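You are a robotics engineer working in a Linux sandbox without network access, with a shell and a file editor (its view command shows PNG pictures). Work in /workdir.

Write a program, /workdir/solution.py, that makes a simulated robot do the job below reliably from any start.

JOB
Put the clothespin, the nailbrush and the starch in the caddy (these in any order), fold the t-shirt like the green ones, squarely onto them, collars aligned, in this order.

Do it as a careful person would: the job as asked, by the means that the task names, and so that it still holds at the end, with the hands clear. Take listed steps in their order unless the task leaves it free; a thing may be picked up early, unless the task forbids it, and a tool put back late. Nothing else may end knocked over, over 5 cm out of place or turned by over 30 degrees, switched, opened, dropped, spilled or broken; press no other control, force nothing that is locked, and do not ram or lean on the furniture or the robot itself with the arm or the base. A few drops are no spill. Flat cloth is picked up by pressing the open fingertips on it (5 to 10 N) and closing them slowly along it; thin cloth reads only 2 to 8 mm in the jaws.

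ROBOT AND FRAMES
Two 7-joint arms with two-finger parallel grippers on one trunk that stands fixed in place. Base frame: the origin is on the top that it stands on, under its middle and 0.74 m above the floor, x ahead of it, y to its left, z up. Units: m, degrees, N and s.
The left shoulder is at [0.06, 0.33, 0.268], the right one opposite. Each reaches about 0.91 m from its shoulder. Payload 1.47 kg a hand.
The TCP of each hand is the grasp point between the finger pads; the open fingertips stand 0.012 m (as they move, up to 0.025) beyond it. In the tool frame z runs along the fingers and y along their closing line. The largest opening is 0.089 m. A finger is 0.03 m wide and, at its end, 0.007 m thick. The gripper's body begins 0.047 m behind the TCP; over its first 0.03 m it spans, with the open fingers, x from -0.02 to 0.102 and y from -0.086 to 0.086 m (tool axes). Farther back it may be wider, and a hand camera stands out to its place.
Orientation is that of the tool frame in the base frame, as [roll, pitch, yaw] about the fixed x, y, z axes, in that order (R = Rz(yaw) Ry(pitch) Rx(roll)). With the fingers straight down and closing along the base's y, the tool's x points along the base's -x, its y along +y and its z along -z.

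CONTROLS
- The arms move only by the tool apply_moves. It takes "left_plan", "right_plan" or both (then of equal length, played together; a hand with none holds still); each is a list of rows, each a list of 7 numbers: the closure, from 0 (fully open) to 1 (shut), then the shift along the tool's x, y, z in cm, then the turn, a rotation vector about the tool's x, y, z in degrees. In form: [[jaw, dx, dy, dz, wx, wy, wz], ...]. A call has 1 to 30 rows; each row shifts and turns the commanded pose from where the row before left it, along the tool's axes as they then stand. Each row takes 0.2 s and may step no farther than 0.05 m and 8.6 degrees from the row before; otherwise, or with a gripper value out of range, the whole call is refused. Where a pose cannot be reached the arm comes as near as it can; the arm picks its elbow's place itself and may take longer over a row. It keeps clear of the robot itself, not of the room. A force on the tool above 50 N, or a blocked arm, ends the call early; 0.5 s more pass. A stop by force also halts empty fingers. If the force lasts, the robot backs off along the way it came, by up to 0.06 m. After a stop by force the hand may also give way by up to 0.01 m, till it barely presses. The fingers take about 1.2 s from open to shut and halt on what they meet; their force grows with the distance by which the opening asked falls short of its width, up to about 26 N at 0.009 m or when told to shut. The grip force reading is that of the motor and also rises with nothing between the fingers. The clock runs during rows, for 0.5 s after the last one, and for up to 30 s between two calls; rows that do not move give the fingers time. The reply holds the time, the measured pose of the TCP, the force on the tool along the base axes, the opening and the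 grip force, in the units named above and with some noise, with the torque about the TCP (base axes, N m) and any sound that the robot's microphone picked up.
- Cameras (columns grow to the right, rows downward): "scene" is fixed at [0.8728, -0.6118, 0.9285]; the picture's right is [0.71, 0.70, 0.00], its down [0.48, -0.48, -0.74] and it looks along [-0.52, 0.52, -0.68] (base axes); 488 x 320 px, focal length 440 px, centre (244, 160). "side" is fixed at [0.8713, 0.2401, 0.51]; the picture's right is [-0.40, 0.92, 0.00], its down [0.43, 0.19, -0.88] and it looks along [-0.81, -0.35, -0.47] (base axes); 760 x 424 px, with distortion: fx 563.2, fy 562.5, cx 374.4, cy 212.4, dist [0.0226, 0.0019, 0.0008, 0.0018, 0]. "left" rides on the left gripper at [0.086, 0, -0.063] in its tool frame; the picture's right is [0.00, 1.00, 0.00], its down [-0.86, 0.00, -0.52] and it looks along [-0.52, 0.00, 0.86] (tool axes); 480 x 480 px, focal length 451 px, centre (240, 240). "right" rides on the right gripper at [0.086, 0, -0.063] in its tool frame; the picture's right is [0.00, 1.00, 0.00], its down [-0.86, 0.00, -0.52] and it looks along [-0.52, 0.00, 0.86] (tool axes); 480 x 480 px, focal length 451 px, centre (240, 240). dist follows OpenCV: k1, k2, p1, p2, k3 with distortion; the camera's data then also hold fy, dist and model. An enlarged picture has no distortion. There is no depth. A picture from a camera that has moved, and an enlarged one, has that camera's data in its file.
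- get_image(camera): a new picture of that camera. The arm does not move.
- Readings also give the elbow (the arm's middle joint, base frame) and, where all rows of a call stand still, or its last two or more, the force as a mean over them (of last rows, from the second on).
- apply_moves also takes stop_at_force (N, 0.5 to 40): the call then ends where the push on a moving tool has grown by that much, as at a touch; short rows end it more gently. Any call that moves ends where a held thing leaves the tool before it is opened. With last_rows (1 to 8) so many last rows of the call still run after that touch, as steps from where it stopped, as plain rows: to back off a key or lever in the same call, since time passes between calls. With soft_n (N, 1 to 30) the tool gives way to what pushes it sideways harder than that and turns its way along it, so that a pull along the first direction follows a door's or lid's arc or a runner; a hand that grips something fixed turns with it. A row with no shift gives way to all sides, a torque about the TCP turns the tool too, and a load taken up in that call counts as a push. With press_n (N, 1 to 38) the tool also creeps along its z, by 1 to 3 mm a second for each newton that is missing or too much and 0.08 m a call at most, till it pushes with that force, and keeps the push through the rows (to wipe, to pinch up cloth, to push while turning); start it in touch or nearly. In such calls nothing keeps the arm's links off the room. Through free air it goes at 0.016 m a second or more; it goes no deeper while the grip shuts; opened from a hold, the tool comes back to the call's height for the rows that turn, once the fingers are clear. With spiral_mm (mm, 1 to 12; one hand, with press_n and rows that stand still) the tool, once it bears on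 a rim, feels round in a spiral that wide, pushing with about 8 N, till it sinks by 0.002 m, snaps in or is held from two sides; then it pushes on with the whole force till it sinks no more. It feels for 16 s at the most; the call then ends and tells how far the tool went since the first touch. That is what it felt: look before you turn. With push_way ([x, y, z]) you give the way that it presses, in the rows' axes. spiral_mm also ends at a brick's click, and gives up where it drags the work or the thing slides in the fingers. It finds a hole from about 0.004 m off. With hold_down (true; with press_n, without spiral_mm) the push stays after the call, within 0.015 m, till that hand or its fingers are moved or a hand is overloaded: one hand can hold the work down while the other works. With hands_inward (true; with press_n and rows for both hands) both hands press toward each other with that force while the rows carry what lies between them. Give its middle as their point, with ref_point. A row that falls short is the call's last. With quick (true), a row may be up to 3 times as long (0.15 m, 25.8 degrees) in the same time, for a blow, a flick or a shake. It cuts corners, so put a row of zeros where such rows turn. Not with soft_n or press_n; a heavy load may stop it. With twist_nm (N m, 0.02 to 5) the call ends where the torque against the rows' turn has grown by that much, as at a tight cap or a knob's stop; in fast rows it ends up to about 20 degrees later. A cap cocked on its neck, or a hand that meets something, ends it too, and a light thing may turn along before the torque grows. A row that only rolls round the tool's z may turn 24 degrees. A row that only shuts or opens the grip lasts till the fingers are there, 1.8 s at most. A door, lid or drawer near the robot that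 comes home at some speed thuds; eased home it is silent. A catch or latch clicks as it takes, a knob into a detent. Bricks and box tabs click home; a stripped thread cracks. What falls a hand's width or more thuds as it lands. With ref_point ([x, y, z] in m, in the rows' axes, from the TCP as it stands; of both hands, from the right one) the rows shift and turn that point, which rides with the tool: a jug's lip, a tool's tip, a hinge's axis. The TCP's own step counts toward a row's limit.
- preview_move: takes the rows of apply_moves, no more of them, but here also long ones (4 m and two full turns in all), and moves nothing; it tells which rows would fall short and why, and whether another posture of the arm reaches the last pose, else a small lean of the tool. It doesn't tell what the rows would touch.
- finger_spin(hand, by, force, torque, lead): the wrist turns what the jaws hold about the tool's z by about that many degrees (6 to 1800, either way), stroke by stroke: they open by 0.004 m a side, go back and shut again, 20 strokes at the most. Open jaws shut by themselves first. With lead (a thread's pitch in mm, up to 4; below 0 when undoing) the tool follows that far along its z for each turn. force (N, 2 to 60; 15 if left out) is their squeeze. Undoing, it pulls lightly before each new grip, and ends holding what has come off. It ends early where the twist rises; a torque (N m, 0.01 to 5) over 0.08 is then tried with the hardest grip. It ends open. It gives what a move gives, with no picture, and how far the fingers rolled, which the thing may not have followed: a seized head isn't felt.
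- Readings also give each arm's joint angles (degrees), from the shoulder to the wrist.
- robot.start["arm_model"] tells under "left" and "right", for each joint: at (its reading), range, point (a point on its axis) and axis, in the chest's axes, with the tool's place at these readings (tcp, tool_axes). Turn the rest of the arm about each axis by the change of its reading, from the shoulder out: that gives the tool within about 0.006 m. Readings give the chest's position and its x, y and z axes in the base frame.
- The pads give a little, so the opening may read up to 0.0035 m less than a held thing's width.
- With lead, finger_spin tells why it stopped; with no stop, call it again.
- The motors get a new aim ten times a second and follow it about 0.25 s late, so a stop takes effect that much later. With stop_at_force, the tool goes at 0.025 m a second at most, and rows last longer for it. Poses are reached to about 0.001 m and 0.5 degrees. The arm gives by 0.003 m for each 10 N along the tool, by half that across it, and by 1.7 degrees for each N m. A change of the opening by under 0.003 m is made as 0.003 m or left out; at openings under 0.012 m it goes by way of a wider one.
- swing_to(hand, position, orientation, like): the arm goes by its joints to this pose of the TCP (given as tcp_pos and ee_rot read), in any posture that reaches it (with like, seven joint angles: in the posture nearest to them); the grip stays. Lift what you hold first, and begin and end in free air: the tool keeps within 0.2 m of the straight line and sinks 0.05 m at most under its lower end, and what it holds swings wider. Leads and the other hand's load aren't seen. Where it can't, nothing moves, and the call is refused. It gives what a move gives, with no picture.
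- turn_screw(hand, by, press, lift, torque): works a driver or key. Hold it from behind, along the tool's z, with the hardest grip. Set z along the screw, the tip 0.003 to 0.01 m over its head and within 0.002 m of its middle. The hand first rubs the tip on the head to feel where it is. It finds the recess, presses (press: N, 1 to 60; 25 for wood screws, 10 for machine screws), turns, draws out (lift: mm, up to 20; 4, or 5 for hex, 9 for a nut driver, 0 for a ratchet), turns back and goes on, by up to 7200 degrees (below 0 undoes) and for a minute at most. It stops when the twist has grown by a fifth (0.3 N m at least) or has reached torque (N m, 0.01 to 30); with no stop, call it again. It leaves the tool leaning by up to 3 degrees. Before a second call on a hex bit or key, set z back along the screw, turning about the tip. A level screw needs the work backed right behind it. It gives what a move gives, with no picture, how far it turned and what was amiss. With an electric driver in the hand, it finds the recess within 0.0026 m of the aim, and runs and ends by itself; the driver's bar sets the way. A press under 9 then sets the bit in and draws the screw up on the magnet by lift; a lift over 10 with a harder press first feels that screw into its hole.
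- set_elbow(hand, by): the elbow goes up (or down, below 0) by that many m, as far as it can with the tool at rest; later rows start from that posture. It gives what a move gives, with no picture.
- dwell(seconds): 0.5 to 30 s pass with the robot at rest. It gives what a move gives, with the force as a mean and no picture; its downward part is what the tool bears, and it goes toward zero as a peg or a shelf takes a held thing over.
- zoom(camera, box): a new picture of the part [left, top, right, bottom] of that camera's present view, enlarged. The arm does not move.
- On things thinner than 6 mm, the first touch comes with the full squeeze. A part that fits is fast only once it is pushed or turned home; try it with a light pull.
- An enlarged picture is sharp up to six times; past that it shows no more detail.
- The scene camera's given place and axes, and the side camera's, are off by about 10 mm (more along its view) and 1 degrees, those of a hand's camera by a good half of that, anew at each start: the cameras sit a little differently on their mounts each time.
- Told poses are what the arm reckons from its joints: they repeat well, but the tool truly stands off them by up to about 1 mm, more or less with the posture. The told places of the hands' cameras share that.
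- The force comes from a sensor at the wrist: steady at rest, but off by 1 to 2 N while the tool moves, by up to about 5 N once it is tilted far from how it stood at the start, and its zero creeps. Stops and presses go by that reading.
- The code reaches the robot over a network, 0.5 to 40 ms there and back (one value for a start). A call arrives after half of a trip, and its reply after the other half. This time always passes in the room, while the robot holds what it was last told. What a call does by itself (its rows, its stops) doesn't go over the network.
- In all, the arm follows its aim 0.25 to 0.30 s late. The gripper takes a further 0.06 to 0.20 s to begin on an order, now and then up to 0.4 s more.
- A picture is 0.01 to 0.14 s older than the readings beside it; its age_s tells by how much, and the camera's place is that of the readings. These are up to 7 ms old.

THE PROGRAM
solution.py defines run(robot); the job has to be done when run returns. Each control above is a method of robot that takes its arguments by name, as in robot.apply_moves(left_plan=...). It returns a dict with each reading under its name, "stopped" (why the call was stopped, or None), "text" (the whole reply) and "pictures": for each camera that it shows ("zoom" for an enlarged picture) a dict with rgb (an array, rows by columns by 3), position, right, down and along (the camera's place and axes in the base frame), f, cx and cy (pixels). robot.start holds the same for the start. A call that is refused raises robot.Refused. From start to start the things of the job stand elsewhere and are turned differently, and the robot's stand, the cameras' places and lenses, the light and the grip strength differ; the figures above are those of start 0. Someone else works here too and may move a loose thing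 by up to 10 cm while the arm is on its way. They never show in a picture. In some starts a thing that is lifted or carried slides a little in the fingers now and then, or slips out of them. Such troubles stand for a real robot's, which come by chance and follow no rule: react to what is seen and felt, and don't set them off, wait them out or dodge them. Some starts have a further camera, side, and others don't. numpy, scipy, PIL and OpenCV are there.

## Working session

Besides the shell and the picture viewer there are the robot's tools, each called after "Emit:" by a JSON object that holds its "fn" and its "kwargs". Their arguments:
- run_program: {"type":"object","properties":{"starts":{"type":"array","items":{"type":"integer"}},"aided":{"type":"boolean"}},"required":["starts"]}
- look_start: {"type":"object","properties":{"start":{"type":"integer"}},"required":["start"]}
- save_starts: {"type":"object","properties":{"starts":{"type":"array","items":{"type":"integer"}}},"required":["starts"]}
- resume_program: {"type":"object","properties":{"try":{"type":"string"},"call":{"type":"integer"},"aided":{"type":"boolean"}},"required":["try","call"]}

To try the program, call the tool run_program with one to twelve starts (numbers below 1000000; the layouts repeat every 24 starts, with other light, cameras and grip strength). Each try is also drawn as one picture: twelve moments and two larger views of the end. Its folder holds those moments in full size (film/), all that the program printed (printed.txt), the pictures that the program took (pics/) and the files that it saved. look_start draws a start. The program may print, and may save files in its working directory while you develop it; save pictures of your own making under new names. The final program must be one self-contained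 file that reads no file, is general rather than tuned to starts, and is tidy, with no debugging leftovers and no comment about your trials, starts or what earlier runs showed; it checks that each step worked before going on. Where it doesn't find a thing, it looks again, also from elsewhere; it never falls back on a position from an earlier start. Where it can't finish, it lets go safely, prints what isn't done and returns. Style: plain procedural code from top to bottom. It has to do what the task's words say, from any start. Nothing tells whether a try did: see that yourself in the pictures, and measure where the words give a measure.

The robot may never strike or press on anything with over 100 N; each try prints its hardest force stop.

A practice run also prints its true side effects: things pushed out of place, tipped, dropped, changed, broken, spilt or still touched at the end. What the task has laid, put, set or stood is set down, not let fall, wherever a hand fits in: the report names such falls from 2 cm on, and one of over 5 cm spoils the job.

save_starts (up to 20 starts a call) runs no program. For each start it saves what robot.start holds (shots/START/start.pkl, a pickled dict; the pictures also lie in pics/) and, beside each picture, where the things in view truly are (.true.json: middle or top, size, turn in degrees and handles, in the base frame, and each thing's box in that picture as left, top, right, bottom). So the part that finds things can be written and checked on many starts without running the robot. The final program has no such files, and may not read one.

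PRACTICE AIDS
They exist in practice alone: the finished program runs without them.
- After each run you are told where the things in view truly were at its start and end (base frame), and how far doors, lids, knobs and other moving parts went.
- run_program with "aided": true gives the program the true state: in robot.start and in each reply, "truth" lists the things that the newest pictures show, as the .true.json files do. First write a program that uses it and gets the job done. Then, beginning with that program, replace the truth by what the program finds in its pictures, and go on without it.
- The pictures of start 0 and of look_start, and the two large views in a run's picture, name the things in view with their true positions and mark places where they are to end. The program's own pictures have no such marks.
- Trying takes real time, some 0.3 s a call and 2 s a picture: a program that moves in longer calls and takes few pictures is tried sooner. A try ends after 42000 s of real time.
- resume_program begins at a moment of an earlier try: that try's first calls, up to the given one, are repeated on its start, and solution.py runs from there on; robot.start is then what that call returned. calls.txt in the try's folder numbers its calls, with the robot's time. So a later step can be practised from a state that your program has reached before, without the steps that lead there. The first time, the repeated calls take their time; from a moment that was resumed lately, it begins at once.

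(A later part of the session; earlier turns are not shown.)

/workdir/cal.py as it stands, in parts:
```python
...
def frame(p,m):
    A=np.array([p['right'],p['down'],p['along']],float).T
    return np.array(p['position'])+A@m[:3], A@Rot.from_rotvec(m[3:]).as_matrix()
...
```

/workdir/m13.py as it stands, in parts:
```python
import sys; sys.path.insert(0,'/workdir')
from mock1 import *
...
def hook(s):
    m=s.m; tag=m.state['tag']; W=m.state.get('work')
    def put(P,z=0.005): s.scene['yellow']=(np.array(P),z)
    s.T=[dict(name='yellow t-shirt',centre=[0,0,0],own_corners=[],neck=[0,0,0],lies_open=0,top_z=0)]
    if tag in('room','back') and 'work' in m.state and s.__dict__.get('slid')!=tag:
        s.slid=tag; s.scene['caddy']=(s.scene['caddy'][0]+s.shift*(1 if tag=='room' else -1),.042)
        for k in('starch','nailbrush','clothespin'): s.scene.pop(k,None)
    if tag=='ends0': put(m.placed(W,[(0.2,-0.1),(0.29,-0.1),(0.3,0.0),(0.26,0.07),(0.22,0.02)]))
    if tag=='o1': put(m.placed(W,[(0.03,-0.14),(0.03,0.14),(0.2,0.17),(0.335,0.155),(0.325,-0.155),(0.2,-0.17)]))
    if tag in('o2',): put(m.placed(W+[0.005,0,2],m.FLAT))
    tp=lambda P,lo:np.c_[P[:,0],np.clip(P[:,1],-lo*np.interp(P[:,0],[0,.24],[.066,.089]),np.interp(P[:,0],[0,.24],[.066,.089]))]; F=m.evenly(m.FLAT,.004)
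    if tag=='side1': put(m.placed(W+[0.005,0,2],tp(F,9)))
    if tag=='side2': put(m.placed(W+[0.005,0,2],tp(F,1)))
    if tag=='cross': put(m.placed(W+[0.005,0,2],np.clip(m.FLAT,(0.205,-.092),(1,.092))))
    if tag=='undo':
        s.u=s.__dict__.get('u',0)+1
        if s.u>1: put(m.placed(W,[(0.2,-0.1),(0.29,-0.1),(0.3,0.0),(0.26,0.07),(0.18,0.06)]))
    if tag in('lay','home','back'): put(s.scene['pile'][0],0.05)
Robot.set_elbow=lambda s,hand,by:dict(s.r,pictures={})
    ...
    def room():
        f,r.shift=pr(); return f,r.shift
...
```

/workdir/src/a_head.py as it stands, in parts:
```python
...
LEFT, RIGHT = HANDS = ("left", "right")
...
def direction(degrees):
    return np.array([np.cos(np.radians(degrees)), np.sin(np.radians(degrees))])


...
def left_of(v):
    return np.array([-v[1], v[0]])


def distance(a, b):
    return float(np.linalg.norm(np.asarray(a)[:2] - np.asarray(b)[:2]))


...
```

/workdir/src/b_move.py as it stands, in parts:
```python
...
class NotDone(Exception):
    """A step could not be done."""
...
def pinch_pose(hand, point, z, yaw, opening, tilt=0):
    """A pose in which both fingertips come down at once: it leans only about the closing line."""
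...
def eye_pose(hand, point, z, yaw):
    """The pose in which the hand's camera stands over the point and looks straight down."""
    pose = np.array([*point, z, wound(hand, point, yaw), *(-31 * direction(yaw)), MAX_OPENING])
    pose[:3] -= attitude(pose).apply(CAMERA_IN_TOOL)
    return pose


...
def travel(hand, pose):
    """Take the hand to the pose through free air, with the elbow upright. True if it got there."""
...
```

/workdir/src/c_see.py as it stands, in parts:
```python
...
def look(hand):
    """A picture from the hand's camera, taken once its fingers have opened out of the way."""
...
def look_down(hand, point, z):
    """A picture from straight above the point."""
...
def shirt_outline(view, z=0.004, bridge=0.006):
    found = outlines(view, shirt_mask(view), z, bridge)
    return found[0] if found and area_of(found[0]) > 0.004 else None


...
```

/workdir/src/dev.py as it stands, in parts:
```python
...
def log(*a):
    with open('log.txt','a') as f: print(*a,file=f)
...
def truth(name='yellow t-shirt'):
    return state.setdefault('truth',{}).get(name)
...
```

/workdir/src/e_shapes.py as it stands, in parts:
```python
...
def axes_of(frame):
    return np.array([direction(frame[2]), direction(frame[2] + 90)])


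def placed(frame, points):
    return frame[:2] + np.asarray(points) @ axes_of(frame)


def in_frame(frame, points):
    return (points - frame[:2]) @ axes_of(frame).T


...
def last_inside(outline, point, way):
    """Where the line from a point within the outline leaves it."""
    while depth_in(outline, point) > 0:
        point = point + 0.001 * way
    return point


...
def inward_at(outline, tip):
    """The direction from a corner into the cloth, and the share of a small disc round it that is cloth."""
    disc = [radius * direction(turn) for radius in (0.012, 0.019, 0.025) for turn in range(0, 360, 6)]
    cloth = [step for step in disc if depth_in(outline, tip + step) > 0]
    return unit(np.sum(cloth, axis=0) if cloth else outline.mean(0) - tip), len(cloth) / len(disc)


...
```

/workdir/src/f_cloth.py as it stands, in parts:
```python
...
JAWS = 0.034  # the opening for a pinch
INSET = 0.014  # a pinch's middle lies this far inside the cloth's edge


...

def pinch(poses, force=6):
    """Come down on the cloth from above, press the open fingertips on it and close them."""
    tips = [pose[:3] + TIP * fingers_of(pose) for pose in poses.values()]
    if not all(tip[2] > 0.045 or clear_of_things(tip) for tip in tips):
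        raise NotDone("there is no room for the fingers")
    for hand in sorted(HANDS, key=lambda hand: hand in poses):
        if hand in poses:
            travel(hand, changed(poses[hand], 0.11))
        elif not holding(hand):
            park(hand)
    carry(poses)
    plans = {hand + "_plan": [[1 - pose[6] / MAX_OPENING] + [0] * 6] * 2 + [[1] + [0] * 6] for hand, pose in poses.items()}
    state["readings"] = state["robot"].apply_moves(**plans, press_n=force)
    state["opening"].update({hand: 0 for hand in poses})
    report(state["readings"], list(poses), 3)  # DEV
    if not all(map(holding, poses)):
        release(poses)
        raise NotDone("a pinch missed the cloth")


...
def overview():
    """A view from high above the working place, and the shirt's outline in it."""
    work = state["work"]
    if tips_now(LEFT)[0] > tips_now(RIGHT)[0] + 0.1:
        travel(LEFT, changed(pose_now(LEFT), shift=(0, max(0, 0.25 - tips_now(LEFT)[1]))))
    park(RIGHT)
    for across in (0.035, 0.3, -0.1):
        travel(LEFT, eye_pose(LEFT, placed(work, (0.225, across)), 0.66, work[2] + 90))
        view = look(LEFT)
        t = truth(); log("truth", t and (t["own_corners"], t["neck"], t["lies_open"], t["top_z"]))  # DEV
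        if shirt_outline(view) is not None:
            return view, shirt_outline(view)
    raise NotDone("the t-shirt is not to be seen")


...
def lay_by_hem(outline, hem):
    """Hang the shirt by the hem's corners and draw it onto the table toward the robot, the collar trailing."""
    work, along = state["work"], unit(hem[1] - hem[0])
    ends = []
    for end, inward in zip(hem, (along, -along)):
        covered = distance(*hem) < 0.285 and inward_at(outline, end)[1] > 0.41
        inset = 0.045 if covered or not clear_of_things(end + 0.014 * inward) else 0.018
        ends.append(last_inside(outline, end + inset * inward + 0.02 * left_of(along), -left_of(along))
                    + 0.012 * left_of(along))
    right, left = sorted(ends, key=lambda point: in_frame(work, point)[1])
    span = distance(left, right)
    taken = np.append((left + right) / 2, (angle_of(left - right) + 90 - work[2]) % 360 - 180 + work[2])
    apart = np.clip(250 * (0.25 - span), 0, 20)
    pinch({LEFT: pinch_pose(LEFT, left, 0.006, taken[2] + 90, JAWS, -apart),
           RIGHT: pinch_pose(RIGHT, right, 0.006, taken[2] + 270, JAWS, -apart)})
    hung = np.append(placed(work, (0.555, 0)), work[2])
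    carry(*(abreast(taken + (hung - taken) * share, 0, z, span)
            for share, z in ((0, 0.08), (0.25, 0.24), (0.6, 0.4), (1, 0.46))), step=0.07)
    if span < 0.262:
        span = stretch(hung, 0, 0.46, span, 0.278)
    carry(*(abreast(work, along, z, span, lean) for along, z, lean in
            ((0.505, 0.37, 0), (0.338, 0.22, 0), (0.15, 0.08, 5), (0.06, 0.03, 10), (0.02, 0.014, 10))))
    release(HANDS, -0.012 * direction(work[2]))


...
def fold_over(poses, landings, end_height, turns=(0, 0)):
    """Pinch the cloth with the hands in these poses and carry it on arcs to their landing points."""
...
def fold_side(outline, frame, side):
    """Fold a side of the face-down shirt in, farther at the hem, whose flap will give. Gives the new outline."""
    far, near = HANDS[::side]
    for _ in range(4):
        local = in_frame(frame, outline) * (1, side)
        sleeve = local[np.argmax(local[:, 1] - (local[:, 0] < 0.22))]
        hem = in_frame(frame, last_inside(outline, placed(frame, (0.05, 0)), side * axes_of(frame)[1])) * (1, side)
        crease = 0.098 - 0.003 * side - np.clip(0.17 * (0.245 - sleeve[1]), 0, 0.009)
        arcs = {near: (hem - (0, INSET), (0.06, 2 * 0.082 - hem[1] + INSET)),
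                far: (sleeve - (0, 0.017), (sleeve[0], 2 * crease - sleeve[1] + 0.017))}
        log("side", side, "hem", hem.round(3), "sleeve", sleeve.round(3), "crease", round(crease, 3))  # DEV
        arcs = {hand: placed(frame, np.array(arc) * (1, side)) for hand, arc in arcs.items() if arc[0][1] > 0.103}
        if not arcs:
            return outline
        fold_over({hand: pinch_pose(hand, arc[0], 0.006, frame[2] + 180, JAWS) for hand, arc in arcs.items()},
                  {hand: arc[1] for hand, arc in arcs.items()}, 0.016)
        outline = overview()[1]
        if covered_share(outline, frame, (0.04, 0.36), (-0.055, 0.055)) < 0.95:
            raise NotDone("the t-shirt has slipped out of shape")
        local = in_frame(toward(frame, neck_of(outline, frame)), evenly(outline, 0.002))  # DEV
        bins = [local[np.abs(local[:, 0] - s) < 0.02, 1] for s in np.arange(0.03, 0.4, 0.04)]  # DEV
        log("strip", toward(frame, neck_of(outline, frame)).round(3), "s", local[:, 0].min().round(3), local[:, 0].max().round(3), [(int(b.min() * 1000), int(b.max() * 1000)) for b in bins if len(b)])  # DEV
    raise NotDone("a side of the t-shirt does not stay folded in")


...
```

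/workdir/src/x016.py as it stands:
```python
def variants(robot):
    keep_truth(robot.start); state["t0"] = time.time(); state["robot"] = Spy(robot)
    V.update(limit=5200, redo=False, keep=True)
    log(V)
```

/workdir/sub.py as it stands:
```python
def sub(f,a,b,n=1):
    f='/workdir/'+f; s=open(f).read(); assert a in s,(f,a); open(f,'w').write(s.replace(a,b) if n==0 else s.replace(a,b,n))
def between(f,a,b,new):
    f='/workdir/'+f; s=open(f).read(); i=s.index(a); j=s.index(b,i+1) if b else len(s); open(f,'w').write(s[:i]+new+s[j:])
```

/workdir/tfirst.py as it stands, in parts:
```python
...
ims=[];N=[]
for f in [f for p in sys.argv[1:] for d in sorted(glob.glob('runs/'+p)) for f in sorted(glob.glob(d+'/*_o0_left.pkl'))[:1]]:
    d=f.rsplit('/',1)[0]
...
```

```bash
cd /workdir; cat > /tmp/e2.py <<'E'
import sys; sys.path.insert(0,'/workdir')
from sub import *
between('src/f_cloth.py','    for across in (0.035, 0.3, -0.1):','    raise NotDone("the t-shirt is not to be seen")','''    for point in placed(work, [(0.225, 0.035), (0.225, 0.3), (0.225, -0.1)]):
        travel(LEFT, eye_pose(LEFT, point, 0.66, work[2] + 90))
        view = look(LEFT)
        outline = shirt_outline(view)
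        if outline is not None and distance(outline.mean(0), point) > 0.205:  # a part may be out of the picture
            view = look_down(LEFT, outline.mean(0), 0.6)
            outline = shirt_outline(view)
        t = truth(); log("truth", t and (t["own_corners"], t["neck"], t["lies_open"], t["top_z"]))  # DEV
        if outline is not None:
            return view, outline
''')
sub('m13.py',"if tag in('lay','home','back'): put(s.scene['pile'][0],0.05)","if tag in('lay','home','back'): put(s.scene['pile'][0],0.05); s.scene['sun']=(s.scene['pile'][0].mean(0)+.028*np.array([m.direction(a) for a in range(0,360,20)]),.07)")
E
python3 /tmp/e2.py && ./b.sh h_run.py x016.py && time python3 m13.py 0 1 3 6 10 11 16 23 2>&1 | cut -c1-220
```

```text
0
room [0.08  0.    0.069] [ 0.038 -0.181]|corner [0.015 0.052]|corner [ 0.016 -0.053]|fault None|
1
room [0.082 0.    0.024] [ 0.038 -0.185]|corner [0.015 0.052]|corner [ 0.016 -0.052]|fault None|
3
  WARN lay arms grip cam (np.float64(0.02), ([0.27, 0.3, 0.29], [0.32, 0.16, 0.29]))
room [ 0.083 -0.019 -3.908] [0. 0.]|NOTDONE there is no room for the fingers|corner [0.014 0.051]|corner [ 0.016 -0.054]|fault None|
6
  WARN lay D right (np.float64(0.633), array([0.48, 0.19, 0.19]))
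room [0.104 0.014 0.044] [-0.011 -0.181]|corner [0.015 0.052]|corner [ 0.016 -0.052]|fault None|
10
  WARN lay arms grip cam (np.float64(0.029), ([0.29, 0.28, 0.29], [0.32, 0.14, 0.29]))
room [0.091 0.014 0.058] [-0.01  -0.183]|corner [0.015 0.052]|corner [ 0.016 -0.052]|fault None|
11
room [0.097 0.025 0.055] [-0.124 -0.063]|corner [0.015 0.052]|corner [ 0.016 -0.052]|fault None|
16
  WARN lay arms grip cam (np.float64(0.027), ([0.28, 0.34, 0.29], [0.34, 0.21, 0.29]))
room [ 0.081 -0.    -0.012] [ 0.038 -0.185]|corner [0.015 0.052]|corner [ 0.016 -0.052]|fault None|
23
room [0.102 0.002 0.021] [-0.061 -0.16 ]|corner [0.015 0.052]|corner [ 0.016 -0.052]|fault None|
real	0m37.670s
user	0m36.476s
sys	0m1.326s
```

```bash
cd /workdir; grep -B4 -A3 NOTDONE /tmp/m_start3/log.txt | cut -c1-200; grep '^pile' /tmp/m_start3/log.txt | head -2|cut -c1-100; grep -E '^pile|^tail|^room' runs/012_start75/log.txt runs/014_start603/log.txt | cut -c1-120; ./tseq.py 4 330 012_start75 014_start603
```

```text
  [o2] rows 1 t 56.3 real 0 l [0.312, 0.029, 0.54] [86, -2, -31] F[2.2, -12.6, -8.1] o0.089 g0.0 e0.15 
truth ([], [0, 0, 0], 0, 0)
flat [ 0.088 -0.019 -1.915] work [ 0.083 -0.019 -3.908] gap 0.0004 body 1.0 collar 1.0 shoulders 1.0 [ 0.51291345 -0.0329897 ]
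side 1 hem [0.05  0.158] sleeve [0.31  0.252] crease 0.095
NOTDONE there is no room for the fingers
  swung right [-19. -10.   0. 110.   0.  80. -79.] [-19.44003482817618, -10.0, 0.0, 110.0, 0.0, 80.0, np.float64(-79.44003482817618)] 57.0  [ 0.  0.  0. -0. -0.  0.]
  swung left [ 32. -10.   0. 110.   0.  80. -62.] [31.66155119054025, -10.0, 0.0, 110.0, 0.0, 80.0, np.float64(-62.246281626529566)] 57.7  [0. 0. 0. 0. 0. 0.]
truth ([], [0, 0, 0], 0, 0)
pile [  0.395   0.318 203.419] [0.295 0.275] 0.001 None
pile [  0.479   0.353 203.18 ] [0.378 0.31 ] 0.001 None
runs/012_start75/log.txt:pile [  0.399   0.317 202.924] [0.298 0.275] 0.003 {'name': 'folded green t-shirt', 'centre': [
runs/012_start75/log.txt:room [ 0.08  -0.015 -7.542] [-0.  0.] [ 0.187 -0.484] {'name': 'caddy', 'centre': [0.185, -0.48
runs/012_start75/log.txt:tail [0.422 0.02 ] 0.6 [[0.37, -0.084, 0.04], [0.278, -0.017, 0.002], [0.412, 0.024, 0.011], [0
runs/012_start75/log.txt:pile [  0.399   0.316 202.888] [0.299 0.274] 0.003 {'name': 'folded green t-shirt', 'centre': [
runs/012_start75/log.txt:pile now [0.301 0.242] 198.9 aim [0.307 0.245] [([0.299, 0.239, 0.031], 109.0), ([0.297, 0.243,
runs/012_start75/log.txt:pile now [0.377 0.253] 191.4 aim [0.372 0.265] [([0.376, 0.252, 0.031], 101.0), ([0.368, 0.253,
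runs/012_start75/log.txt:pile now [0.31  0.228] 200.3 aim [0.304 0.233] [([0.314, 0.225, 0.031], 107.0), ([0.308, 0.229,
runs/012_start75/log.txt:pile now [0.294 0.265] 200.4 aim [0.294 0.27 ] [([0.298, 0.262, 0.031], 108.0), ([0.295, 0.264,
runs/014_start603/log.txt:pile [  0.401   0.315 202.934] [0.3   0.272] 0.001 {'name': 'folded green t-shirt', 'centre': 
runs/014_start603/log.txt:room [ 0.083 -0.021 -4.231] [-0.  0.]
runs/014_start603/log.txt:tail [0.407 0.063] 0.6 [[0.399, 0.064, 0.002], [0.304, -0.022, 0.002], [0.334, -0.178, 0.119],
runs/014_start603/log.txt:tail [ 0.431 -0.01 ] 0.6 [[0.37, -0.151, 0.002], [0.349, -0.057, 0.002], [0.317, -0.006, 0.004
runs/014_start603/log.txt:tail [ 0.414 -0.022] 0.6 [[0.305, -0.044, 0.005], [0.293, -0.141, 0.203], [0.326, -0.188, 0.03
runs/014_start603/log.txt:tail [0.356 0.056] 0.6 [[0.35, -0.017, 0.001], [0.287, -0.141, 0.002], [0.284, -0.164, 0.211],
```

View /workdir/view/a.png

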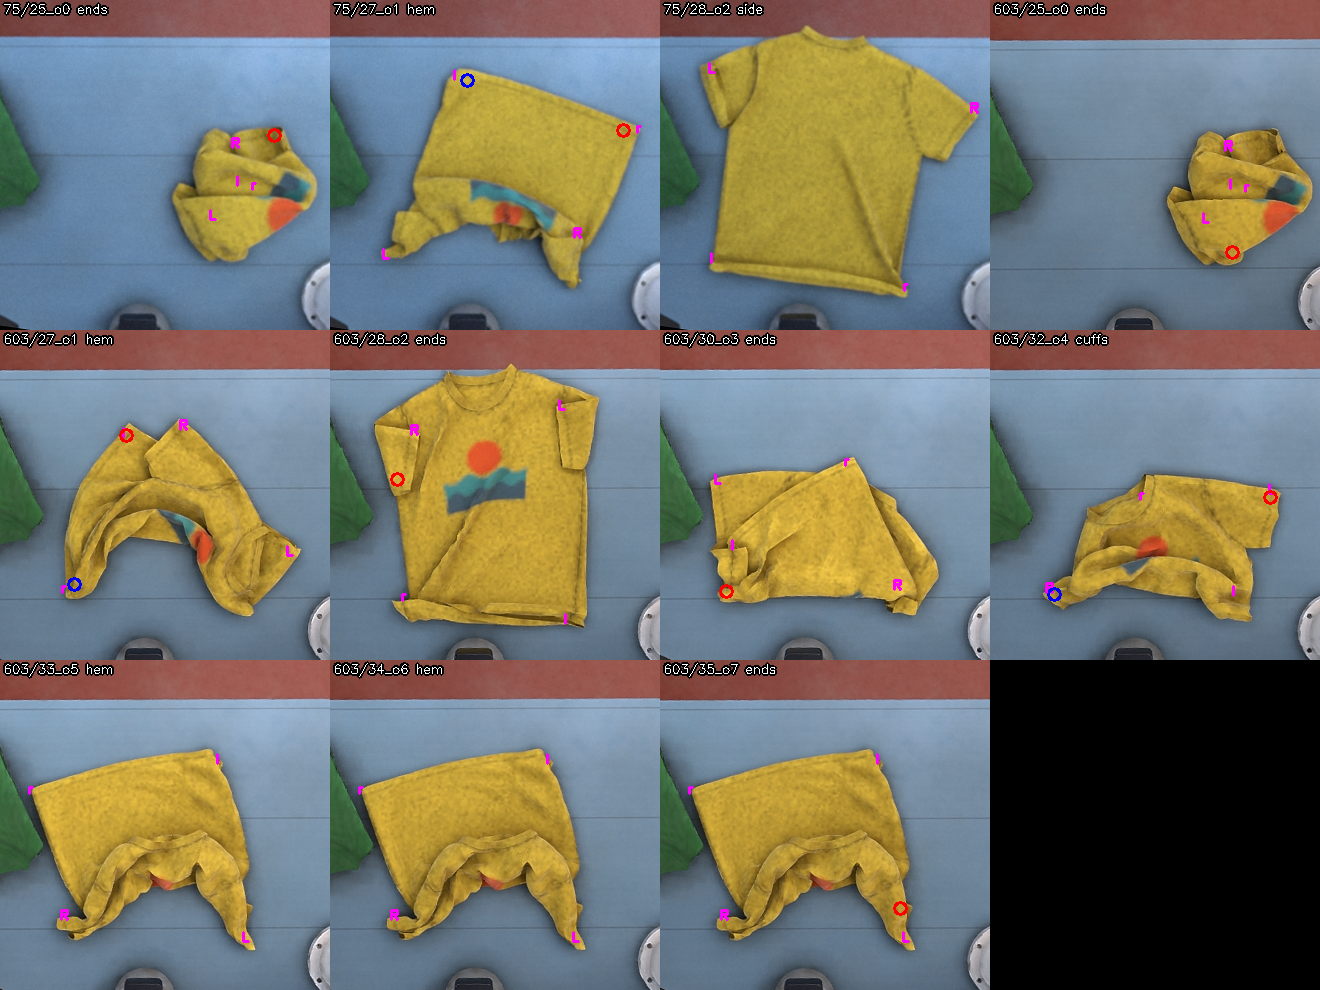

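```bash
cd /workdir; cat > /tmp/e3.py <<'E'
import sys; sys.path.insert(0,'/workdir')
from sub import *
sub('src/f_cloth.py','''def pinch(poses, force=6):''','''def with_room(point, way):
    """The first point from this one on, along the way, at which the fingers have room."""
    return next(filter(clear_of_things, (point + step * way for step in np.arange(0, 0.07, 0.004))), point)


def pinch(poses, force=6):''')
between('src/f_cloth.py','''        covered = distance(*hem) < 0.285''','''    right, left = sorted(ends''','''        covered = distance(*hem) < 0.285 and inward_at(outline, end)[1] > 0.41
        edge = last_inside(outline, end + (0.045 if covered else 0.018) * inward + 0.02 * left_of(along), -left_of(along))
        ends.append(with_room(edge + 0.012 * left_of(along), inward))
''')
between('src/f_cloth.py','''    far, near = HANDS[::side]''','''        outline = overview()[1]''','''    far, near = HANDS[::side]
    outward = side * axes_of(frame)[1]
    for _ in range(4):
        local = in_frame(frame, outline) * (1, side)
        sleeve = outline[np.argmax(local[:, 1] - (local[:, 0] < 0.22))]
        hem = last_inside(outline, placed(frame, (0.05, 0)), outward)
        crease = 0.098 - 0.003 * side - np.clip(0.17 * (0.245 - (sleeve - frame[:2]) @ outward), 0, 0.009)
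        log("side", side, "hem", in_frame(frame, hem).round(3), "sleeve", in_frame(frame, sleeve).round(3), "crease", round(crease, 3))  # DEV
        poses, landings = {}, {}
        for hand, point, line, lead in ((near, hem - 0.014 * outward, 0.082, 0.01), (far, sleeve - 0.017 * outward, crease, 0)):
            if (point - frame[:2]) @ outward > 0.103:
                point = with_room(point, -outward)
                poses[hand] = pinch_pose(hand, point, 0.006, frame[2] + 180, JAWS)
                landings[hand] = point - 2 * ((point - frame[:2]) @ outward - line) * outward + lead * direction(frame[2])
        if not poses:
            return outline
        fold_over(poses, landings, 0.016)
''')
sub('src/f_cloth.py',"INSET = 0.014  # a pinch's middle lies this far inside the cloth's edge\n","")
E
python3 /tmp/e3.py && grep -n INSET src/[a-h]_*.py; ./b.sh h_run.py x016.py && python3 m13.py 0 3 9 12 15 2>&1 | cut -c1-220; grep -A8 '^side 1' /tmp/m_start3/log.txt | grep -v swung | cut -c1-200 | head -12
```

```text
0
room [0.08  0.    0.069] [ 0.038 -0.181]|corner [0.015 0.052]|corner [ 0.016 -0.053]|fault None|
3
  WARN lay arms grip cam (np.float64(0.02), ([0.27, 0.3, 0.29], [0.32, 0.16, 0.29]))
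room [ 0.083 -0.019 -3.908] [0. 0.]|corner [0.014 0.051]|corner [ 0.016 -0.054]|fault None|
9
room [ 0.095 -0.033 -0.041] [-0.012 -0.059]|corner [0.015 0.052]|corner [ 0.016 -0.052]|fault None|
12
room [0.11  0.001 0.012] [-0.01  -0.114]|corner [0.015 0.052]|corner [ 0.016 -0.052]|fault None|
15
room [0.152 0.016 0.023] [-0.039 -0.195]|corner [0.015 0.052]|corner [ 0.016 -0.052]|fault None|
side 1 hem [0.05  0.158] sleeve [0.31  0.252] crease 0.095
  [side1] rows 1 t 57.7 real 0 l [0.405, 0.189, 0.116] [178, 0, 0] F[-0.1, -18.2, 3.0] o0.034 g0.0 e0.15 
  [side1] rows 1 t 59.1 real 0 r [0.142, 0.124, 0.116] [178, 0, 0] F[0.0, 0.0, 0.0] o0.034 g0.0 e0.06 
  [side1] rows 3 t 60.2 real 0 l [0.405, 0.189, 0.006] [178, 0, 0] F[-0.0, -0.0, -0.0] o0.034 g0.0 e0.15 r [0.142, 0.124, 0.006] [178, 0, 0] F[0.0, 0.0, 0.0] o0.034 g0.0 e0.06 
  [side1] rows 3 t 61.3 real 0 r [0.142, 0.124, 0.006] [178, 0, 0] F[0.0, 0.0, 0.0] o0.004 g0.0 e0.06 l [0.405, 0.189, 0.006] [178, 0, 0] F[-0.0, -0.0, -0.0] o0.004 g0.0 e0.15 
  [side1] rows 12 t 64.2 real 0 l [0.396, -0.058, 0.016] [178, 1, 25] F[-0.0, 0.0, 0.0] o0.004 g0.0 e0.15 r [0.148, -0.0, 0.016] [178, -1, 25] F[0.0, -0.0, -0.0] o0.004 g0.0 e0.06 
  [side1] rows 4 t 65.5 real 0 l [0.396, -0.07, 0.126] [178, 1, 25] F[-0.0, 0.0, 0.0] o0.026000000000000002 g0.0 e0.15 r [0.149, -0.013, 0.126] [178, -1, 25] F[0.0, -0.0, -0.0] o0.026000000000000002 g
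--
side 1 hem [0.05  0.072] sleeve [0.361 0.09 ] crease 0.086
side -1 hem [ 0.05  -0.158] sleeve [ 0.313 -0.252] crease 0.101
  [side2] rows 1 t 73.2 real 0 l [0.132, -0.164, 0.116] [178, 0, 0] F[2.6, -2.8, 1.0] o0.034 g0.0 e0.15 
  [side2] rows 1 t 74.6 real 0 r [0.392, -0.264, 0.116] [178, 0, 0] F[-0.0, 0.0, 0.0] o0.034 g0.0 e0.06 
```

```bash
cd /workdir; cp -r src src_016
```

```text
(no output)
```

Emit:
{"fn": "run_program", "kwargs": {"starts": [699,708,712,719,707,716,704,709,714,696,697,711], "aided": true}}

```text
start 699: the program ran to its end; ended at 402 s after 252 calls; force stops 0; side effects: none; picture: runs/016_start699/film.png
truly, at the start (base frame, m): clothespin middle [0.441, -0.429, 0.008], turned 93.0 degrees; line caddy top [0.185, -0.485, 0.004], turned 90.0 degrees; nailbrush middle [0.33, -0.431, 0.012], turned -137.0 degrees; starch middle [0.333, -0.557, 0.013], turned -63.0 degrees; yellow t-shirt middle [0.23, -0.16, 0.024], its own corners (two of the hem, then the upper outer ends) [[0.245, -0.187, 0.001], [0.251, -0.163, 0.001], [0.195, -0.119, 0.001], [0.313, -0.155, 0.007]], the middle of its top edge [0.172, -0.176, 0.01], 23% lying open; folded green t-shirt middle [0.297, 0.272, 0.031], turned 113.0 degrees; caddy middle [0.185, -0.485, 0.021], turned 90.0 degrees; folded green t-shirt middle [0.295, 0.28, 0.01], turned 110.0 degrees
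truly, at the end (base frame, m): clothespin middle [0.165, -0.456, 0.012], turned -179.0 degrees; line caddy top [0.185, -0.485, 0.004], turned 90.0 degrees; nailbrush middle [0.161, -0.51, 0.016], turned -180.0 degrees; starch middle [0.232, -0.483, 0.017], turned -89.0 degrees; yellow t-shirt middle [0.294, 0.266, 0.057], its own corners (two of the hem, then the upper outer ends) [[0.255, 0.196, 0.056], [0.225, 0.282, 0.043], [0.238, 0.217, 0.064], [0.231, 0.291, 0.062]], the middle of its top edge [0.171, 0.228, 0.04], 29% lying open; folded green t-shirt middle [0.288, 0.261, 0.031], turned 108.0 degrees; caddy middle [0.185, -0.485, 0.021], turned 90.0 degrees; folded green t-shirt middle [0.28, 0.262, 0.01], turned 108.0 degrees

start 708: the program ran to its end; ended at 435 s after 282 calls; force stops 0; side effects: none; picture: runs/016_start708/film.png
truly, at the start (base frame, m): clothespin middle [0.377, -0.276, 0.008], turned -8.0 degrees; line caddy top [0.235, -0.235, 0.004], turned 90.0 degrees; nailbrush middle [0.384, -0.117, 0.012], turned 10.0 degrees; starch middle [0.486, -0.223, 0.013], turned 167.0 degrees; yellow t-shirt middle [0.241, 0.055, 0.024], its own corners (two of the hem, then the upper outer ends) [[0.253, 0.026, 0.001], [0.261, 0.05, 0.001], [0.21, 0.099, 0.001], [0.324, 0.052, 0.007]], the middle of its top edge [0.181, 0.045, 0.01], 23% lying open; caddy middle [0.235, -0.235, 0.021], turned 90.0 degrees
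truly, at the end (base frame, m): clothespin middle [0.208, -0.208, 0.012], turned 2.0 degrees; line caddy top [0.233, -0.234, 0.004], turned 90.0 degrees; nailbrush middle [0.202, -0.261, 0.016], turned 2.0 degrees; starch middle [0.277, -0.234, 0.017], turned 90.0 degrees; yellow t-shirt middle [0.236, 0.532, 0.055], its own corners (two of the hem, then the upper outer ends) [[0.16, 0.503, 0.044], [0.169, 0.568, 0.047], [0.185, 0.493, 0.063], [0.171, 0.57, 0.05]], the middle of its top edge [0.109, 0.527, 0.034], 30% lying open; folded green t-shirt middle [0.23, 0.53, 0.031], turned 92.0 degrees; folded green t-shirt middle [0.222, 0.534, 0.01], turned 91.0 degrees; caddy middle [0.233, -0.234, 0.021], turned 90.0 degrees

start 712: the program ran to its end; ended at 447 s after 276 calls; force stops 0; side effects: none; picture: runs/016_start712/film.png
truly, at the start (base frame, m): clothespin middle [0.255, -0.331, 0.008], turned -47.0 degrees; line caddy top [0.185, -0.185, 0.004], turned 90.0 degrees; nailbrush middle [0.321, -0.07, 0.012], turned -39.0 degrees; starch middle [0.351, -0.18, 0.013], turned 78.0 degrees; yellow t-shirt middle [0.19, 0.16, 0.024], its own corners (two of the hem, then the upper outer ends) [[0.199, 0.131, 0.001], [0.21, 0.154, 0.001], [0.164, 0.208, 0.001], [0.272, 0.149, 0.007]], the middle of its top edge [0.13, 0.157, 0.01], 24% lying open; caddy middle [0.185, -0.185, 0.021], turned 90.0 degrees
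truly, at the end (base frame, m): clothespin middle [0.156, -0.172, 0.012], turned 18.0 degrees; line caddy top [0.186, -0.188, 0.004], turned 90.0 degrees; nailbrush middle [0.156, -0.2, 0.016], turned 12.0 degrees; starch middle [0.221, -0.194, 0.017], turned 96.0 degrees; yellow t-shirt middle [0.306, 0.6, 0.058], its own corners (two of the hem, then the upper outer ends) [[0.266, 0.51, 0.046], [0.229, 0.617, 0.048], [0.255, 0.544, 0.058], [0.258, 0.602, 0.05]], the middle of its top edge [0.197, 0.554, 0.043], 29% lying open; folded green t-shirt middle [0.297, 0.592, 0.031], turned 115.0 degrees; folded green t-shirt middle [0.295, 0.598, 0.01], turned 113.0 degrees; caddy middle [0.186, -0.188, 0.021], turned 90.0 degrees

start 719: the program ran to its end; ended at 292 s after 189 calls; force stops 0; side effects: line caddy was pushed out of place; picture: runs/016_start719/film.png
truly, at the start (base frame, m): clothespin middle [0.462, -0.244, 0.008], turned 84.0 degrees; line caddy top [0.235, -0.235, 0.004], turned 90.0 degrees; nailbrush middle [0.348, -0.101, 0.012], turned 86.0 degrees; starch middle [0.4, -0.344, 0.013], turned -110.0 degrees; yellow t-shirt middle [0.295, 0.146, 0.024], its own corners (two of the hem, then the upper outer ends) [[0.295, 0.115, 0.001], [0.312, 0.134, 0.001], [0.285, 0.199, 0.001], [0.369, 0.11, 0.007]], the middle of its top edge [0.237, 0.161, 0.01], 23% lying open; caddy middle [0.235, -0.235, 0.021], turned 90.0 degrees
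truly, at the end (base frame, m): clothespin middle [0.201, -0.33, 0.012], turned 0.0 degrees; line caddy top [0.223, -0.361, 0.004], turned 90.0 degrees; nailbrush middle [0.196, -0.384, 0.016], turned -1.0 degrees; starch middle [0.271, -0.361, 0.017], turned -90.0 degrees; yellow t-shirt middle [0.244, 0.038, 0.013], its own corners (two of the hem, then the upper outer ends) [[0.401, 0.039, 0.002], [0.184, 0.235, 0.009], [0.295, 0.21, 0.008], [0.151, -0.185, 0.001]], the middle of its top edge [0.333, -0.023, 0.002], 44% lying open; caddy middle [0.223, -0.361, 0.021], turned 90.0 degrees
Not done: the t-shirt does not lie neatly on the pile in its place, since dev.

start 707: the program ran to its end; ended at 423 s after 267 calls; force stops 0; side effects: none; picture: runs/016_start707/film.png
truly, at the start (base frame, m): clothespin middle [0.498, -0.208, 0.008], turned 140.0 degrees; line caddy top [0.337, -0.231, 0.004], turned 13.0 degrees; nailbrush middle [0.335, -0.007, 0.012], turned -102.0 degrees; starch middle [0.472, -0.049, 0.013], turned -101.0 degrees; yellow t-shirt middle [0.292, 0.266, 0.024], its own corners (two of the hem, then the upper outer ends) [[0.298, 0.236, 0.001], [0.311, 0.257, 0.001], [0.271, 0.316, 0.001], [0.372, 0.246, 0.007]], the middle of its top edge [0.232, 0.269, 0.01], 24% lying open; caddy middle [0.337, -0.231, 0.021], turned 13.0 degrees
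truly, at the end (base frame, m): clothespin middle [0.311, -0.259, 0.012], turned -77.0 degrees; line caddy top [0.337, -0.232, 0.004], turned 13.0 degrees; nailbrush middle [0.368, -0.25, 0.016], turned -77.0 degrees; starch middle [0.327, -0.187, 0.017], turned 13.0 degrees; yellow t-shirt middle [0.326, 0.615, 0.056], its own corners (two of the hem, then the upper outer ends) [[0.241, 0.589, 0.058], [0.291, 0.681, 0.05], [0.261, 0.607, 0.06], [0.287, 0.667, 0.049]], the middle of its top edge [0.212, 0.663, 0.035], 29% lying open; folded green t-shirt middle [0.323, 0.62, 0.031], turned 68.0 degrees; folded green t-shirt middle [0.322, 0.622, 0.01], turned 65.0 degrees; caddy middle [0.337, -0.232, 0.021], turned 13.0 degrees

start 716: the program ran to its end; ended at 414 s after 256 calls; force stops 0; side effects: none; picture: runs/016_start716/film.png
truly, at the start (base frame, m): clothespin middle [0.528, -0.174, 0.008], turned 64.0 degrees; line caddy top [0.285, -0.185, 0.004], turned 90.0 degrees; nailbrush middle [0.475, -0.047, 0.012], turned 86.0 degrees; starch middle [0.421, -0.247, 0.013], turned 115.0 degrees; yellow t-shirt middle [0.396, 0.157, 0.024], its own corners (two of the hem, then the upper outer ends) [[0.397, 0.126, 0.001], [0.413, 0.145, 0.001], [0.384, 0.21, 0.001], [0.471, 0.124, 0.007]], the middle of its top edge [0.337, 0.17, 0.01], 23% lying open; caddy middle [0.285, -0.185, 0.021], turned 90.0 degrees
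truly, at the end (base frame, m): clothespin middle [0.262, -0.158, 0.012], turned 0.0 degrees; line caddy top [0.285, -0.185, 0.004], turned 91.0 degrees; nailbrush middle [0.26, -0.212, 0.016], turned 1.0 degrees; starch middle [0.332, -0.185, 0.017], turned 90.0 degrees; yellow t-shirt middle [0.389, 0.588, 0.056], its own corners (two of the hem, then the upper outer ends) [[0.29, 0.576, 0.046], [0.36, 0.67, 0.05], [0.33, 0.585, 0.064], [0.367, 0.643, 0.054]], the middle of its top edge [0.279, 0.645, 0.043], 29% lying open; folded green t-shirt middle [0.38, 0.592, 0.031], turned 64.0 degrees; folded green t-shirt middle [0.382, 0.588, 0.01], turned 63.0 degrees; caddy middle [0.285, -0.185, 0.021], turned 91.0 degrees

start 704: the program ran to its end; ended at 400 s after 245 calls; force stops 0; side effects: pressed on porch wall with the arm or base; picture: runs/016_start704/film.png
truly, at the start (base frame, m): clothespin middle [0.405, 0.009, 0.008], turned -89.0 degrees; line caddy top [0.235, -0.135, 0.004], turned 90.0 degrees; nailbrush middle [0.285, 0.038, 0.012], turned 10.0 degrees; starch middle [0.365, -0.175, 0.013], turned -92.0 degrees; yellow t-shirt middle [0.264, 0.195, 0.024], its own corners (two of the hem, then the upper outer ends) [[0.277, 0.168, 0.001], [0.284, 0.192, 0.001], [0.231, 0.238, 0.001], [0.346, 0.196, 0.007]], the middle of its top edge [0.205, 0.182, 0.01], 23% lying open; caddy middle [0.235, -0.135, 0.021], turned 90.0 degrees
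truly, at the end (base frame, m): clothespin middle [0.211, -0.112, 0.012], turned 180.0 degrees; line caddy top [0.235, -0.136, 0.004], turned 89.0 degrees; nailbrush middle [0.205, -0.165, 0.016], turned 1.0 degrees; starch middle [0.283, -0.139, 0.017], turned -90.0 degrees; yellow t-shirt middle [0.291, 0.605, 0.055], its own corners (two of the hem, then the upper outer ends) [[0.259, 0.539, 0.049], [0.224, 0.665, 0.045], [0.234, 0.576, 0.066], [0.238, 0.566, 0.044]], the middle of its top edge [0.164, 0.561, 0.041], 32% lying open; folded green t-shirt middle [0.281, 0.595, 0.031], turned 108.0 degrees; folded green t-shirt middle [0.278, 0.596, 0.01], turned 106.0 degrees; caddy middle [0.235, -0.136, 0.021], turned 89.0 degrees

start 709: the program ran to its end; ended at 409 s after 258 calls; force stops 0; side effects: none; picture: runs/016_start709/film.png
truly, at the start (base frame, m): clothespin middle [0.432, -0.167, 0.008], turned 69.0 degrees; line caddy top [0.235, -0.135, 0.004], turned 90.0 degrees; nailbrush middle [0.368, -0.114, 0.012], turned 81.0 degrees; starch middle [0.485, 0.067, 0.013], turned 160.0 degrees; yellow t-shirt middle [0.247, 0.237, 0.024], its own corners (two of the hem, then the upper outer ends) [[0.244, 0.207, 0.001], [0.263, 0.224, 0.001], [0.242, 0.291, 0.001], [0.318, 0.195, 0.007]], the middle of its top edge [0.19, 0.257, 0.01], 23% lying open; caddy middle [0.235, -0.135, 0.021], turned 90.0 degrees
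truly, at the end (base frame, m): clothespin middle [0.214, -0.104, 0.012], turned -2.0 degrees; line caddy top [0.234, -0.134, 0.004], turned 90.0 degrees; nailbrush middle [0.207, -0.158, 0.016], turned -1.0 degrees; starch middle [0.284, -0.134, 0.017], turned 90.0 degrees; yellow t-shirt middle [0.309, 0.602, 0.057], its own corners (two of the hem, then the upper outer ends) [[0.245, 0.558, 0.043], [0.235, 0.609, 0.055], [0.27, 0.561, 0.06], [0.25, 0.59, 0.052]], the middle of its top edge [0.186, 0.586, 0.043], 27% lying open; folded green t-shirt middle [0.3, 0.6, 0.031], turned 104.0 degrees; folded green t-shirt middle [0.298, 0.599, 0.01], turned 102.0 degrees; caddy middle [0.234, -0.134, 0.021], turned 90.0 degrees

start 714: the program ran to its end; ended at 405 s after 257 calls; force stops 0; side effects: none; picture: runs/016_start714/film.png
truly, at the start (base frame, m): clothespin middle [0.357, -0.03, 0.008], turned -8.0 degrees; line caddy top [0.268, -0.185, 0.004], turned -162.0 degrees; nailbrush middle [0.429, -0.243, 0.012], turned 13.0 degrees; starch middle [0.467, 0.08, 0.013], turned -60.0 degrees; yellow t-shirt middle [0.331, 0.271, 0.024], its own corners (two of the hem, then the upper outer ends) [[0.349, 0.246, 0.001], [0.352, 0.271, 0.001], [0.292, 0.308, 0.001], [0.413, 0.286, 0.007]], the middle of its top edge [0.275, 0.248, 0.01], 23% lying open; caddy middle [0.268, -0.185, 0.021], turned -162.0 degrees
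truly, at the end (base frame, m): clothespin middle [0.235, -0.216, 0.012], turned 108.0 degrees; line caddy top [0.268, -0.186, 0.004], turned -162.0 degrees; nailbrush middle [0.297, -0.2, 0.016], turned 108.0 degrees; starch middle [0.25, -0.139, 0.017], turned 18.0 degrees; yellow t-shirt middle [0.307, 0.48, 0.057], its own corners (two of the hem, then the upper outer ends) [[0.226, 0.47, 0.045], [0.265, 0.538, 0.044], [0.234, 0.48, 0.06], [0.272, 0.54, 0.058]], the middle of its top edge [0.19, 0.534, 0.037], 30% lying open; folded green t-shirt middle [0.301, 0.475, 0.031], turned 72.0 degrees; folded green t-shirt middle [0.295, 0.478, 0.01], turned 72.0 degrees; caddy middle [0.268, -0.186, 0.021], turned -162.0 degrees

start 696: the program ran to its end; ended at 404 s after 255 calls; force stops 0; side effects: none; picture: runs/016_start696/film.png
truly, at the start (base frame, m): clothespin middle [0.404, 0.022, 0.008], turned 105.0 degrees; line caddy top [0.185, -0.185, 0.004], turned 90.0 degrees; nailbrush middle [0.392, -0.254, 0.012], turned -92.0 degrees; starch middle [0.319, -0.129, 0.013], turned -165.0 degrees; yellow t-shirt middle [0.254, 0.124, 0.024], its own corners (two of the hem, then the upper outer ends) [[0.257, 0.093, 0.001], [0.272, 0.113, 0.001], [0.239, 0.176, 0.001], [0.332, 0.096, 0.007]], the middle of its top edge [0.194, 0.133, 0.01], 23% lying open; caddy middle [0.185, -0.185, 0.021], turned 90.0 degrees
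truly, at the end (base frame, m): clothespin middle [0.157, -0.163, 0.012], turned -8.0 degrees; line caddy top [0.186, -0.188, 0.004], turned 90.0 degrees; nailbrush middle [0.156, -0.202, 0.016], turned 157.0 degrees; starch middle [0.23, -0.193, 0.017], turned 100.0 degrees; yellow t-shirt middle [0.194, 0.504, 0.056], its own corners (two of the hem, then the upper outer ends) [[0.123, 0.465, 0.043], [0.111, 0.518, 0.046], [0.147, 0.462, 0.064], [0.143, 0.537, 0.057]], the middle of its top edge [0.078, 0.486, 0.043], 27% lying open; folded green t-shirt middle [0.178, 0.504, 0.031], turned 99.0 degrees; folded green t-shirt middle [0.17, 0.502, 0.01], turned 96.0 degrees; caddy middle [0.186, -0.188, 0.021], turned 90.0 degrees

start 697: the program ran to its end; ended at 438 s after 274 calls; force stops 0; side effects: none; picture: runs/016_start697/film.png
truly, at the start (base frame, m): clothespin middle [0.399, -0.199, 0.008], turned -176.0 degrees; line caddy top [0.185, -0.185, 0.004], turned 90.0 degrees; nailbrush middle [0.442, -0.08, 0.012], turned 102.0 degrees; starch middle [0.312, -0.312, 0.013], turned -137.0 degrees; yellow t-shirt middle [0.202, 0.162, 0.024], its own corners (two of the hem, then the upper outer ends) [[0.219, 0.136, 0.001], [0.223, 0.161, 0.001], [0.164, 0.201, 0.001], [0.283, 0.174, 0.007]], the middle of its top edge [0.145, 0.142, 0.01], 23% lying open; caddy middle [0.185, -0.185, 0.021], turned 90.0 degrees
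truly, at the end (base frame, m): clothespin middle [0.166, -0.164, 0.012], turned -176.0 degrees; line caddy top [0.187, -0.187, 0.004], turned 90.0 degrees; nailbrush middle [0.168, -0.212, 0.016], turned -9.0 degrees; starch middle [0.23, -0.194, 0.017], turned -91.0 degrees; yellow t-shirt middle [0.332, 0.442, 0.059], its own corners (two of the hem, then the upper outer ends) [[0.268, 0.42, 0.051], [0.272, 0.48, 0.059], [0.278, 0.445, 0.071], [0.286, 0.447, 0.063]], the middle of its top edge [0.215, 0.463, 0.043], 29% lying open; folded green t-shirt middle [0.325, 0.44, 0.031], turned 83.0 degrees; folded green t-shirt middle [0.322, 0.451, 0.01], turned 79.0 degrees; caddy middle [0.187, -0.187, 0.021], turned 90.0 degrees

start 711: the program ran to its end; ended at 368 s after 235 calls; force stops 0; side effects: none; picture: runs/016_start711/film.png
truly, at the start (base frame, m): clothespin middle [0.442, -0.28, 0.008], turned -170.0 degrees; line caddy top [0.348, -0.127, 0.004], turned -47.0 degrees; nailbrush middle [0.528, -0.104, 0.012], turned 101.0 degrees; starch middle [0.54, -0.282, 0.013], turned -92.0 degrees; yellow t-shirt middle [0.301, 0.176, 0.024], its own corners (two of the hem, then the upper outer ends) [[0.31, 0.147, 0.001], [0.321, 0.17, 0.001], [0.275, 0.224, 0.001], [0.383, 0.165, 0.007]], the middle of its top edge [0.241, 0.173, 0.01], 23% lying open; caddy middle [0.348, -0.127, 0.021], turned -47.0 degrees
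truly, at the end (base frame, m): clothespin middle [0.309, -0.121, 0.012], turned -138.0 degrees; line caddy top [0.347, -0.127, 0.004], turned -47.0 degrees; nailbrush middle [0.344, -0.163, 0.016], turned 42.0 degrees; starch middle [0.38, -0.095, 0.017], turned -47.0 degrees; yellow t-shirt middle [0.44, 0.505, 0.054], its own corners (two of the hem, then the upper outer ends) [[0.369, 0.468, 0.048], [0.376, 0.531, 0.052], [0.363, 0.488, 0.054], [0.379, 0.525, 0.052]], the middle of its top edge [0.314, 0.488, 0.044], 31% lying open; folded green t-shirt middle [0.428, 0.506, 0.031], turned 93.0 degrees; folded green t-shirt middle [0.423, 0.504, 0.01], turned 92.0 degrees; caddy middle [0.347, -0.127, 0.021], turned -47.0 degrees
```

```bash
cd /workdir; for d in runs/016_*; do echo "$d $(ls $d/*.pkl | sed 's/.*\///; s/_left.pkl//' | grep -E '_o[0-9]|ends' | grep -v pkl | tr '\n' ' ')"; grep -E '^(bundle|result|fault|NOTDONE|refused)' $d/log.txt | cut -c1-130 | paste -sd' ' | sed 's/^/   /'; done; ./tres.py 4 '016_*/*_back_left'
```

```text
runs/016_start696 26_o0 27_ends0 28_o1 29_o2 
   bundle 0.218 0.171 0.927 result [[0.006, -0.002], [0.002, 0.006]] fill 0.833 sun [0.081 0.   ] out [0.009, 0.006] fault None result [[0.002, 0.002], [0.002, 0.001]] fill 0.863 sun [0.086 0.003] out [0.004, 0.011]
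runs/016_start697 26_o0 27_ends0 28_o1 29_o2 30_o3 
   bundle 0.216 0.181 0.945 result [[-0.003, 0.009], [0.006, -0.005]] fill 0.873 sun [0.089 0.002] out [0.003, 0.012] fault None result [[0.001, 0.001], [0.001, 0.001]] fill 0.886 sun [0.083 0.005] out [0.004, 0.008]
runs/016_start699 25_o0 26_ends0 27_o1 28_o2 
   NOTDONE a pinch missed the cloth bundle 0.431 0.168 0.933 bundle 0.231 0.175 0.927 result [[0.001, -0.0], [0.02, -0.004]] fill 0.863 sun [ 0.096 -0.004] out [0.006, 0.005] fault None result [[0.01, -0.001], [0.01, -0.002]] fill 0.868 sun [0.089 0.001] out [0.003, 0.004]
runs/016_start704 26_o0 27_ends0 28_o1 29_o2 
   bundle 0.227 0.189 0.898 result [[0.007, 0.016], [0.015, 0.003]] fill 0.86 sun [0.086 0.   ] out [0.007, 0.007] fault None result [[0.01, 0.01], [0.01, 0.01]] fill 0.859 sun [0.084 0.007] out [0.006, 0.007]
runs/016_start707 26_o0 27_o0 28_ends0 29_o1 30_o2 
   bundle 0.223 0.177 0.953 result [[-0.001, -0.007], [0.006, 0.003]] fill 0.925 sun [0.1  0.01] out [0.004, 0.002] fault None result [[0.002, -0.002], [0.002, -0.002]] fill 0.93 sun [0.097 0.005] out [0.003, 0.003]
runs/016_start708 30_o0 31_ends0 32_o1 33_o2 
   bundle 0.223 0.177 0.953 result [[0.0, 0.001], [0.013, 0.001]] fill 0.906 sun [0.096 0.004] out [0.005, 0.004] fault None result [[0.006, 0.001], [0.006, 0.001]] fill 0.914 sun [0.09  0.003] out [0.005, 0.002]
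runs/016_start709 28_o0 29_ends0 30_o1 31_o2 32_o3 
   bundle 0.217 0.181 0.924 result [[-0.001, 0.002], [0.012, -0.005]] fill 0.865 sun [0.09  0.002] out [0.004, 0.008] fault None result [[0.004, -0.003], [0.004, -0.003]] fill 0.895 sun [0.084 0.003] out [0.006, 0.004]
runs/016_start711 26_o0 27_ends0 28_o1 29_o2 
   bundle 0.229 0.188 0.93 result [[0.003, 0.003], [0.015, 0.014]] fill 0.844 sun [0.087 0.011] out [0.011, 0.005] fault None result [[0.009, 0.009], [0.008, 0.009]] fill 0.843 sun [0.084 0.01 ] out [0.008, 0.008]
runs/016_start712 30_o0 31_ends0 32_o1 33_ends1 34_o2 35_o3 
   NOTDONE a move ended early (stopped in row 1 (left hand): the held thing left the tool; the commanded pose is now the measured one bundle 0.218 0.178 0.922 result [[-0.003, 0.013], [0.001, -0.001]] fill 0.845 sun [ 0.087 -0.   ] out [0.007, 0.013] fault None result [[-0.0, 0.007], [-0.001, 0.006]] fill 0.846 sun [0.086 0.006] out [0.007, 0.012]
runs/016_start714 26_o0 27_o0 28_ends0 29_o1 30_o2 
   bundle 0.225 0.18 0.934 result [[-0.003, 0.016], [0.016, -0.006]] fill 0.863 sun [ 0.095 -0.002] out [0.003, 0.011] fault None result [[0.006, 0.003], [0.007, 0.003]] fill 0.88 sun [0.087 0.007] out [0.004, 0.009]
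runs/016_start716 26_o0 27_ends0 28_o1 29_o2 
   bundle 0.219 0.18 0.94 result [[-0.001, 0.01], [0.005, -0.0]] fill 0.876 sun [0.09  0.001] out [0.003, 0.009] fault None result [[0.002, 0.005], [0.003, 0.005]] fill 0.876 sun [0.087 0.006] out [0.003, 0.009]
runs/016_start719 26_o0 27_ends0 28_o1 29_o2 30_ends2 31_o3 32_ends3 33_o4 
   
696/45_back    seen [-123  -91  114  102] corners [[107, -67], [75, 105], [-114, 80], [-109, -80]] neck [102.   2.] top 0.078 mid [-16.   3.]
697/46_back    seen [-111 -103  121   88] corners [[108, 79], [-101, 82], [-103, -82], [100, -104]] neck [112.  -9.] top 0.085 mid [-7. -3.]
699/45_back    seen [-114  -93  137   91] corners [[118, -83], [106, 84], [-112, 75], [-107, -84]] neck [121.  -5.] top 0.08 mid [-7. -3.]
704/44_back    seen [-119 -109  130   99] corners [[113, -89], [102, 80], [-112, 82], [-108, -91]] neck [122.  -4.] top 0.078 mid [-13.  -6.]
707/47_back    seen [-112  -85  122   99] corners [[112, 92], [-108, 76], [-106, -83], [117, -87]] neck [119.   2.] top 0.076 mid [-5.  4.]
708/50_back    seen [-114  -95  127   95] corners [[111, -90], [109, 95], [-103, 83], [-105, -85]] neck [121.  -1.] top 0.081 mid [-6. -2.]
709/46_back    seen [-114  -97  125   87] corners [[100, -97], [110, 74], [-99, 84], [-112, -73]] neck [114. -14.] top 0.079 mid [-9.  0.]
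711/43_back    seen [-119  -97  127  108] corners [[109, -83], [91, 97], [-109, 85], [-109, -84]] neck [115.  12.] top 0.075 mid [-12.   2.]
712/49_back    seen [-112 -107  115   94] corners [[88, -111], [101, 80], [-98, 85], [-95, -86]] neck [107.  -8.] top 0.08 mid [-12.  -3.]
714/46_back    seen [-112 -109  130   88] corners [[113, 78], [-98, 86], [-104, -88], [108, -104]] neck [124. -22.] top 0.081 mid [-4. -7.]
716/45_back    seen [-115 -103  119   95] corners [[101, 95], [-107, 82], [-108, -88], [112, -79]] neck [114.  -3.] top 0.077 mid [-10.  -0.]
```

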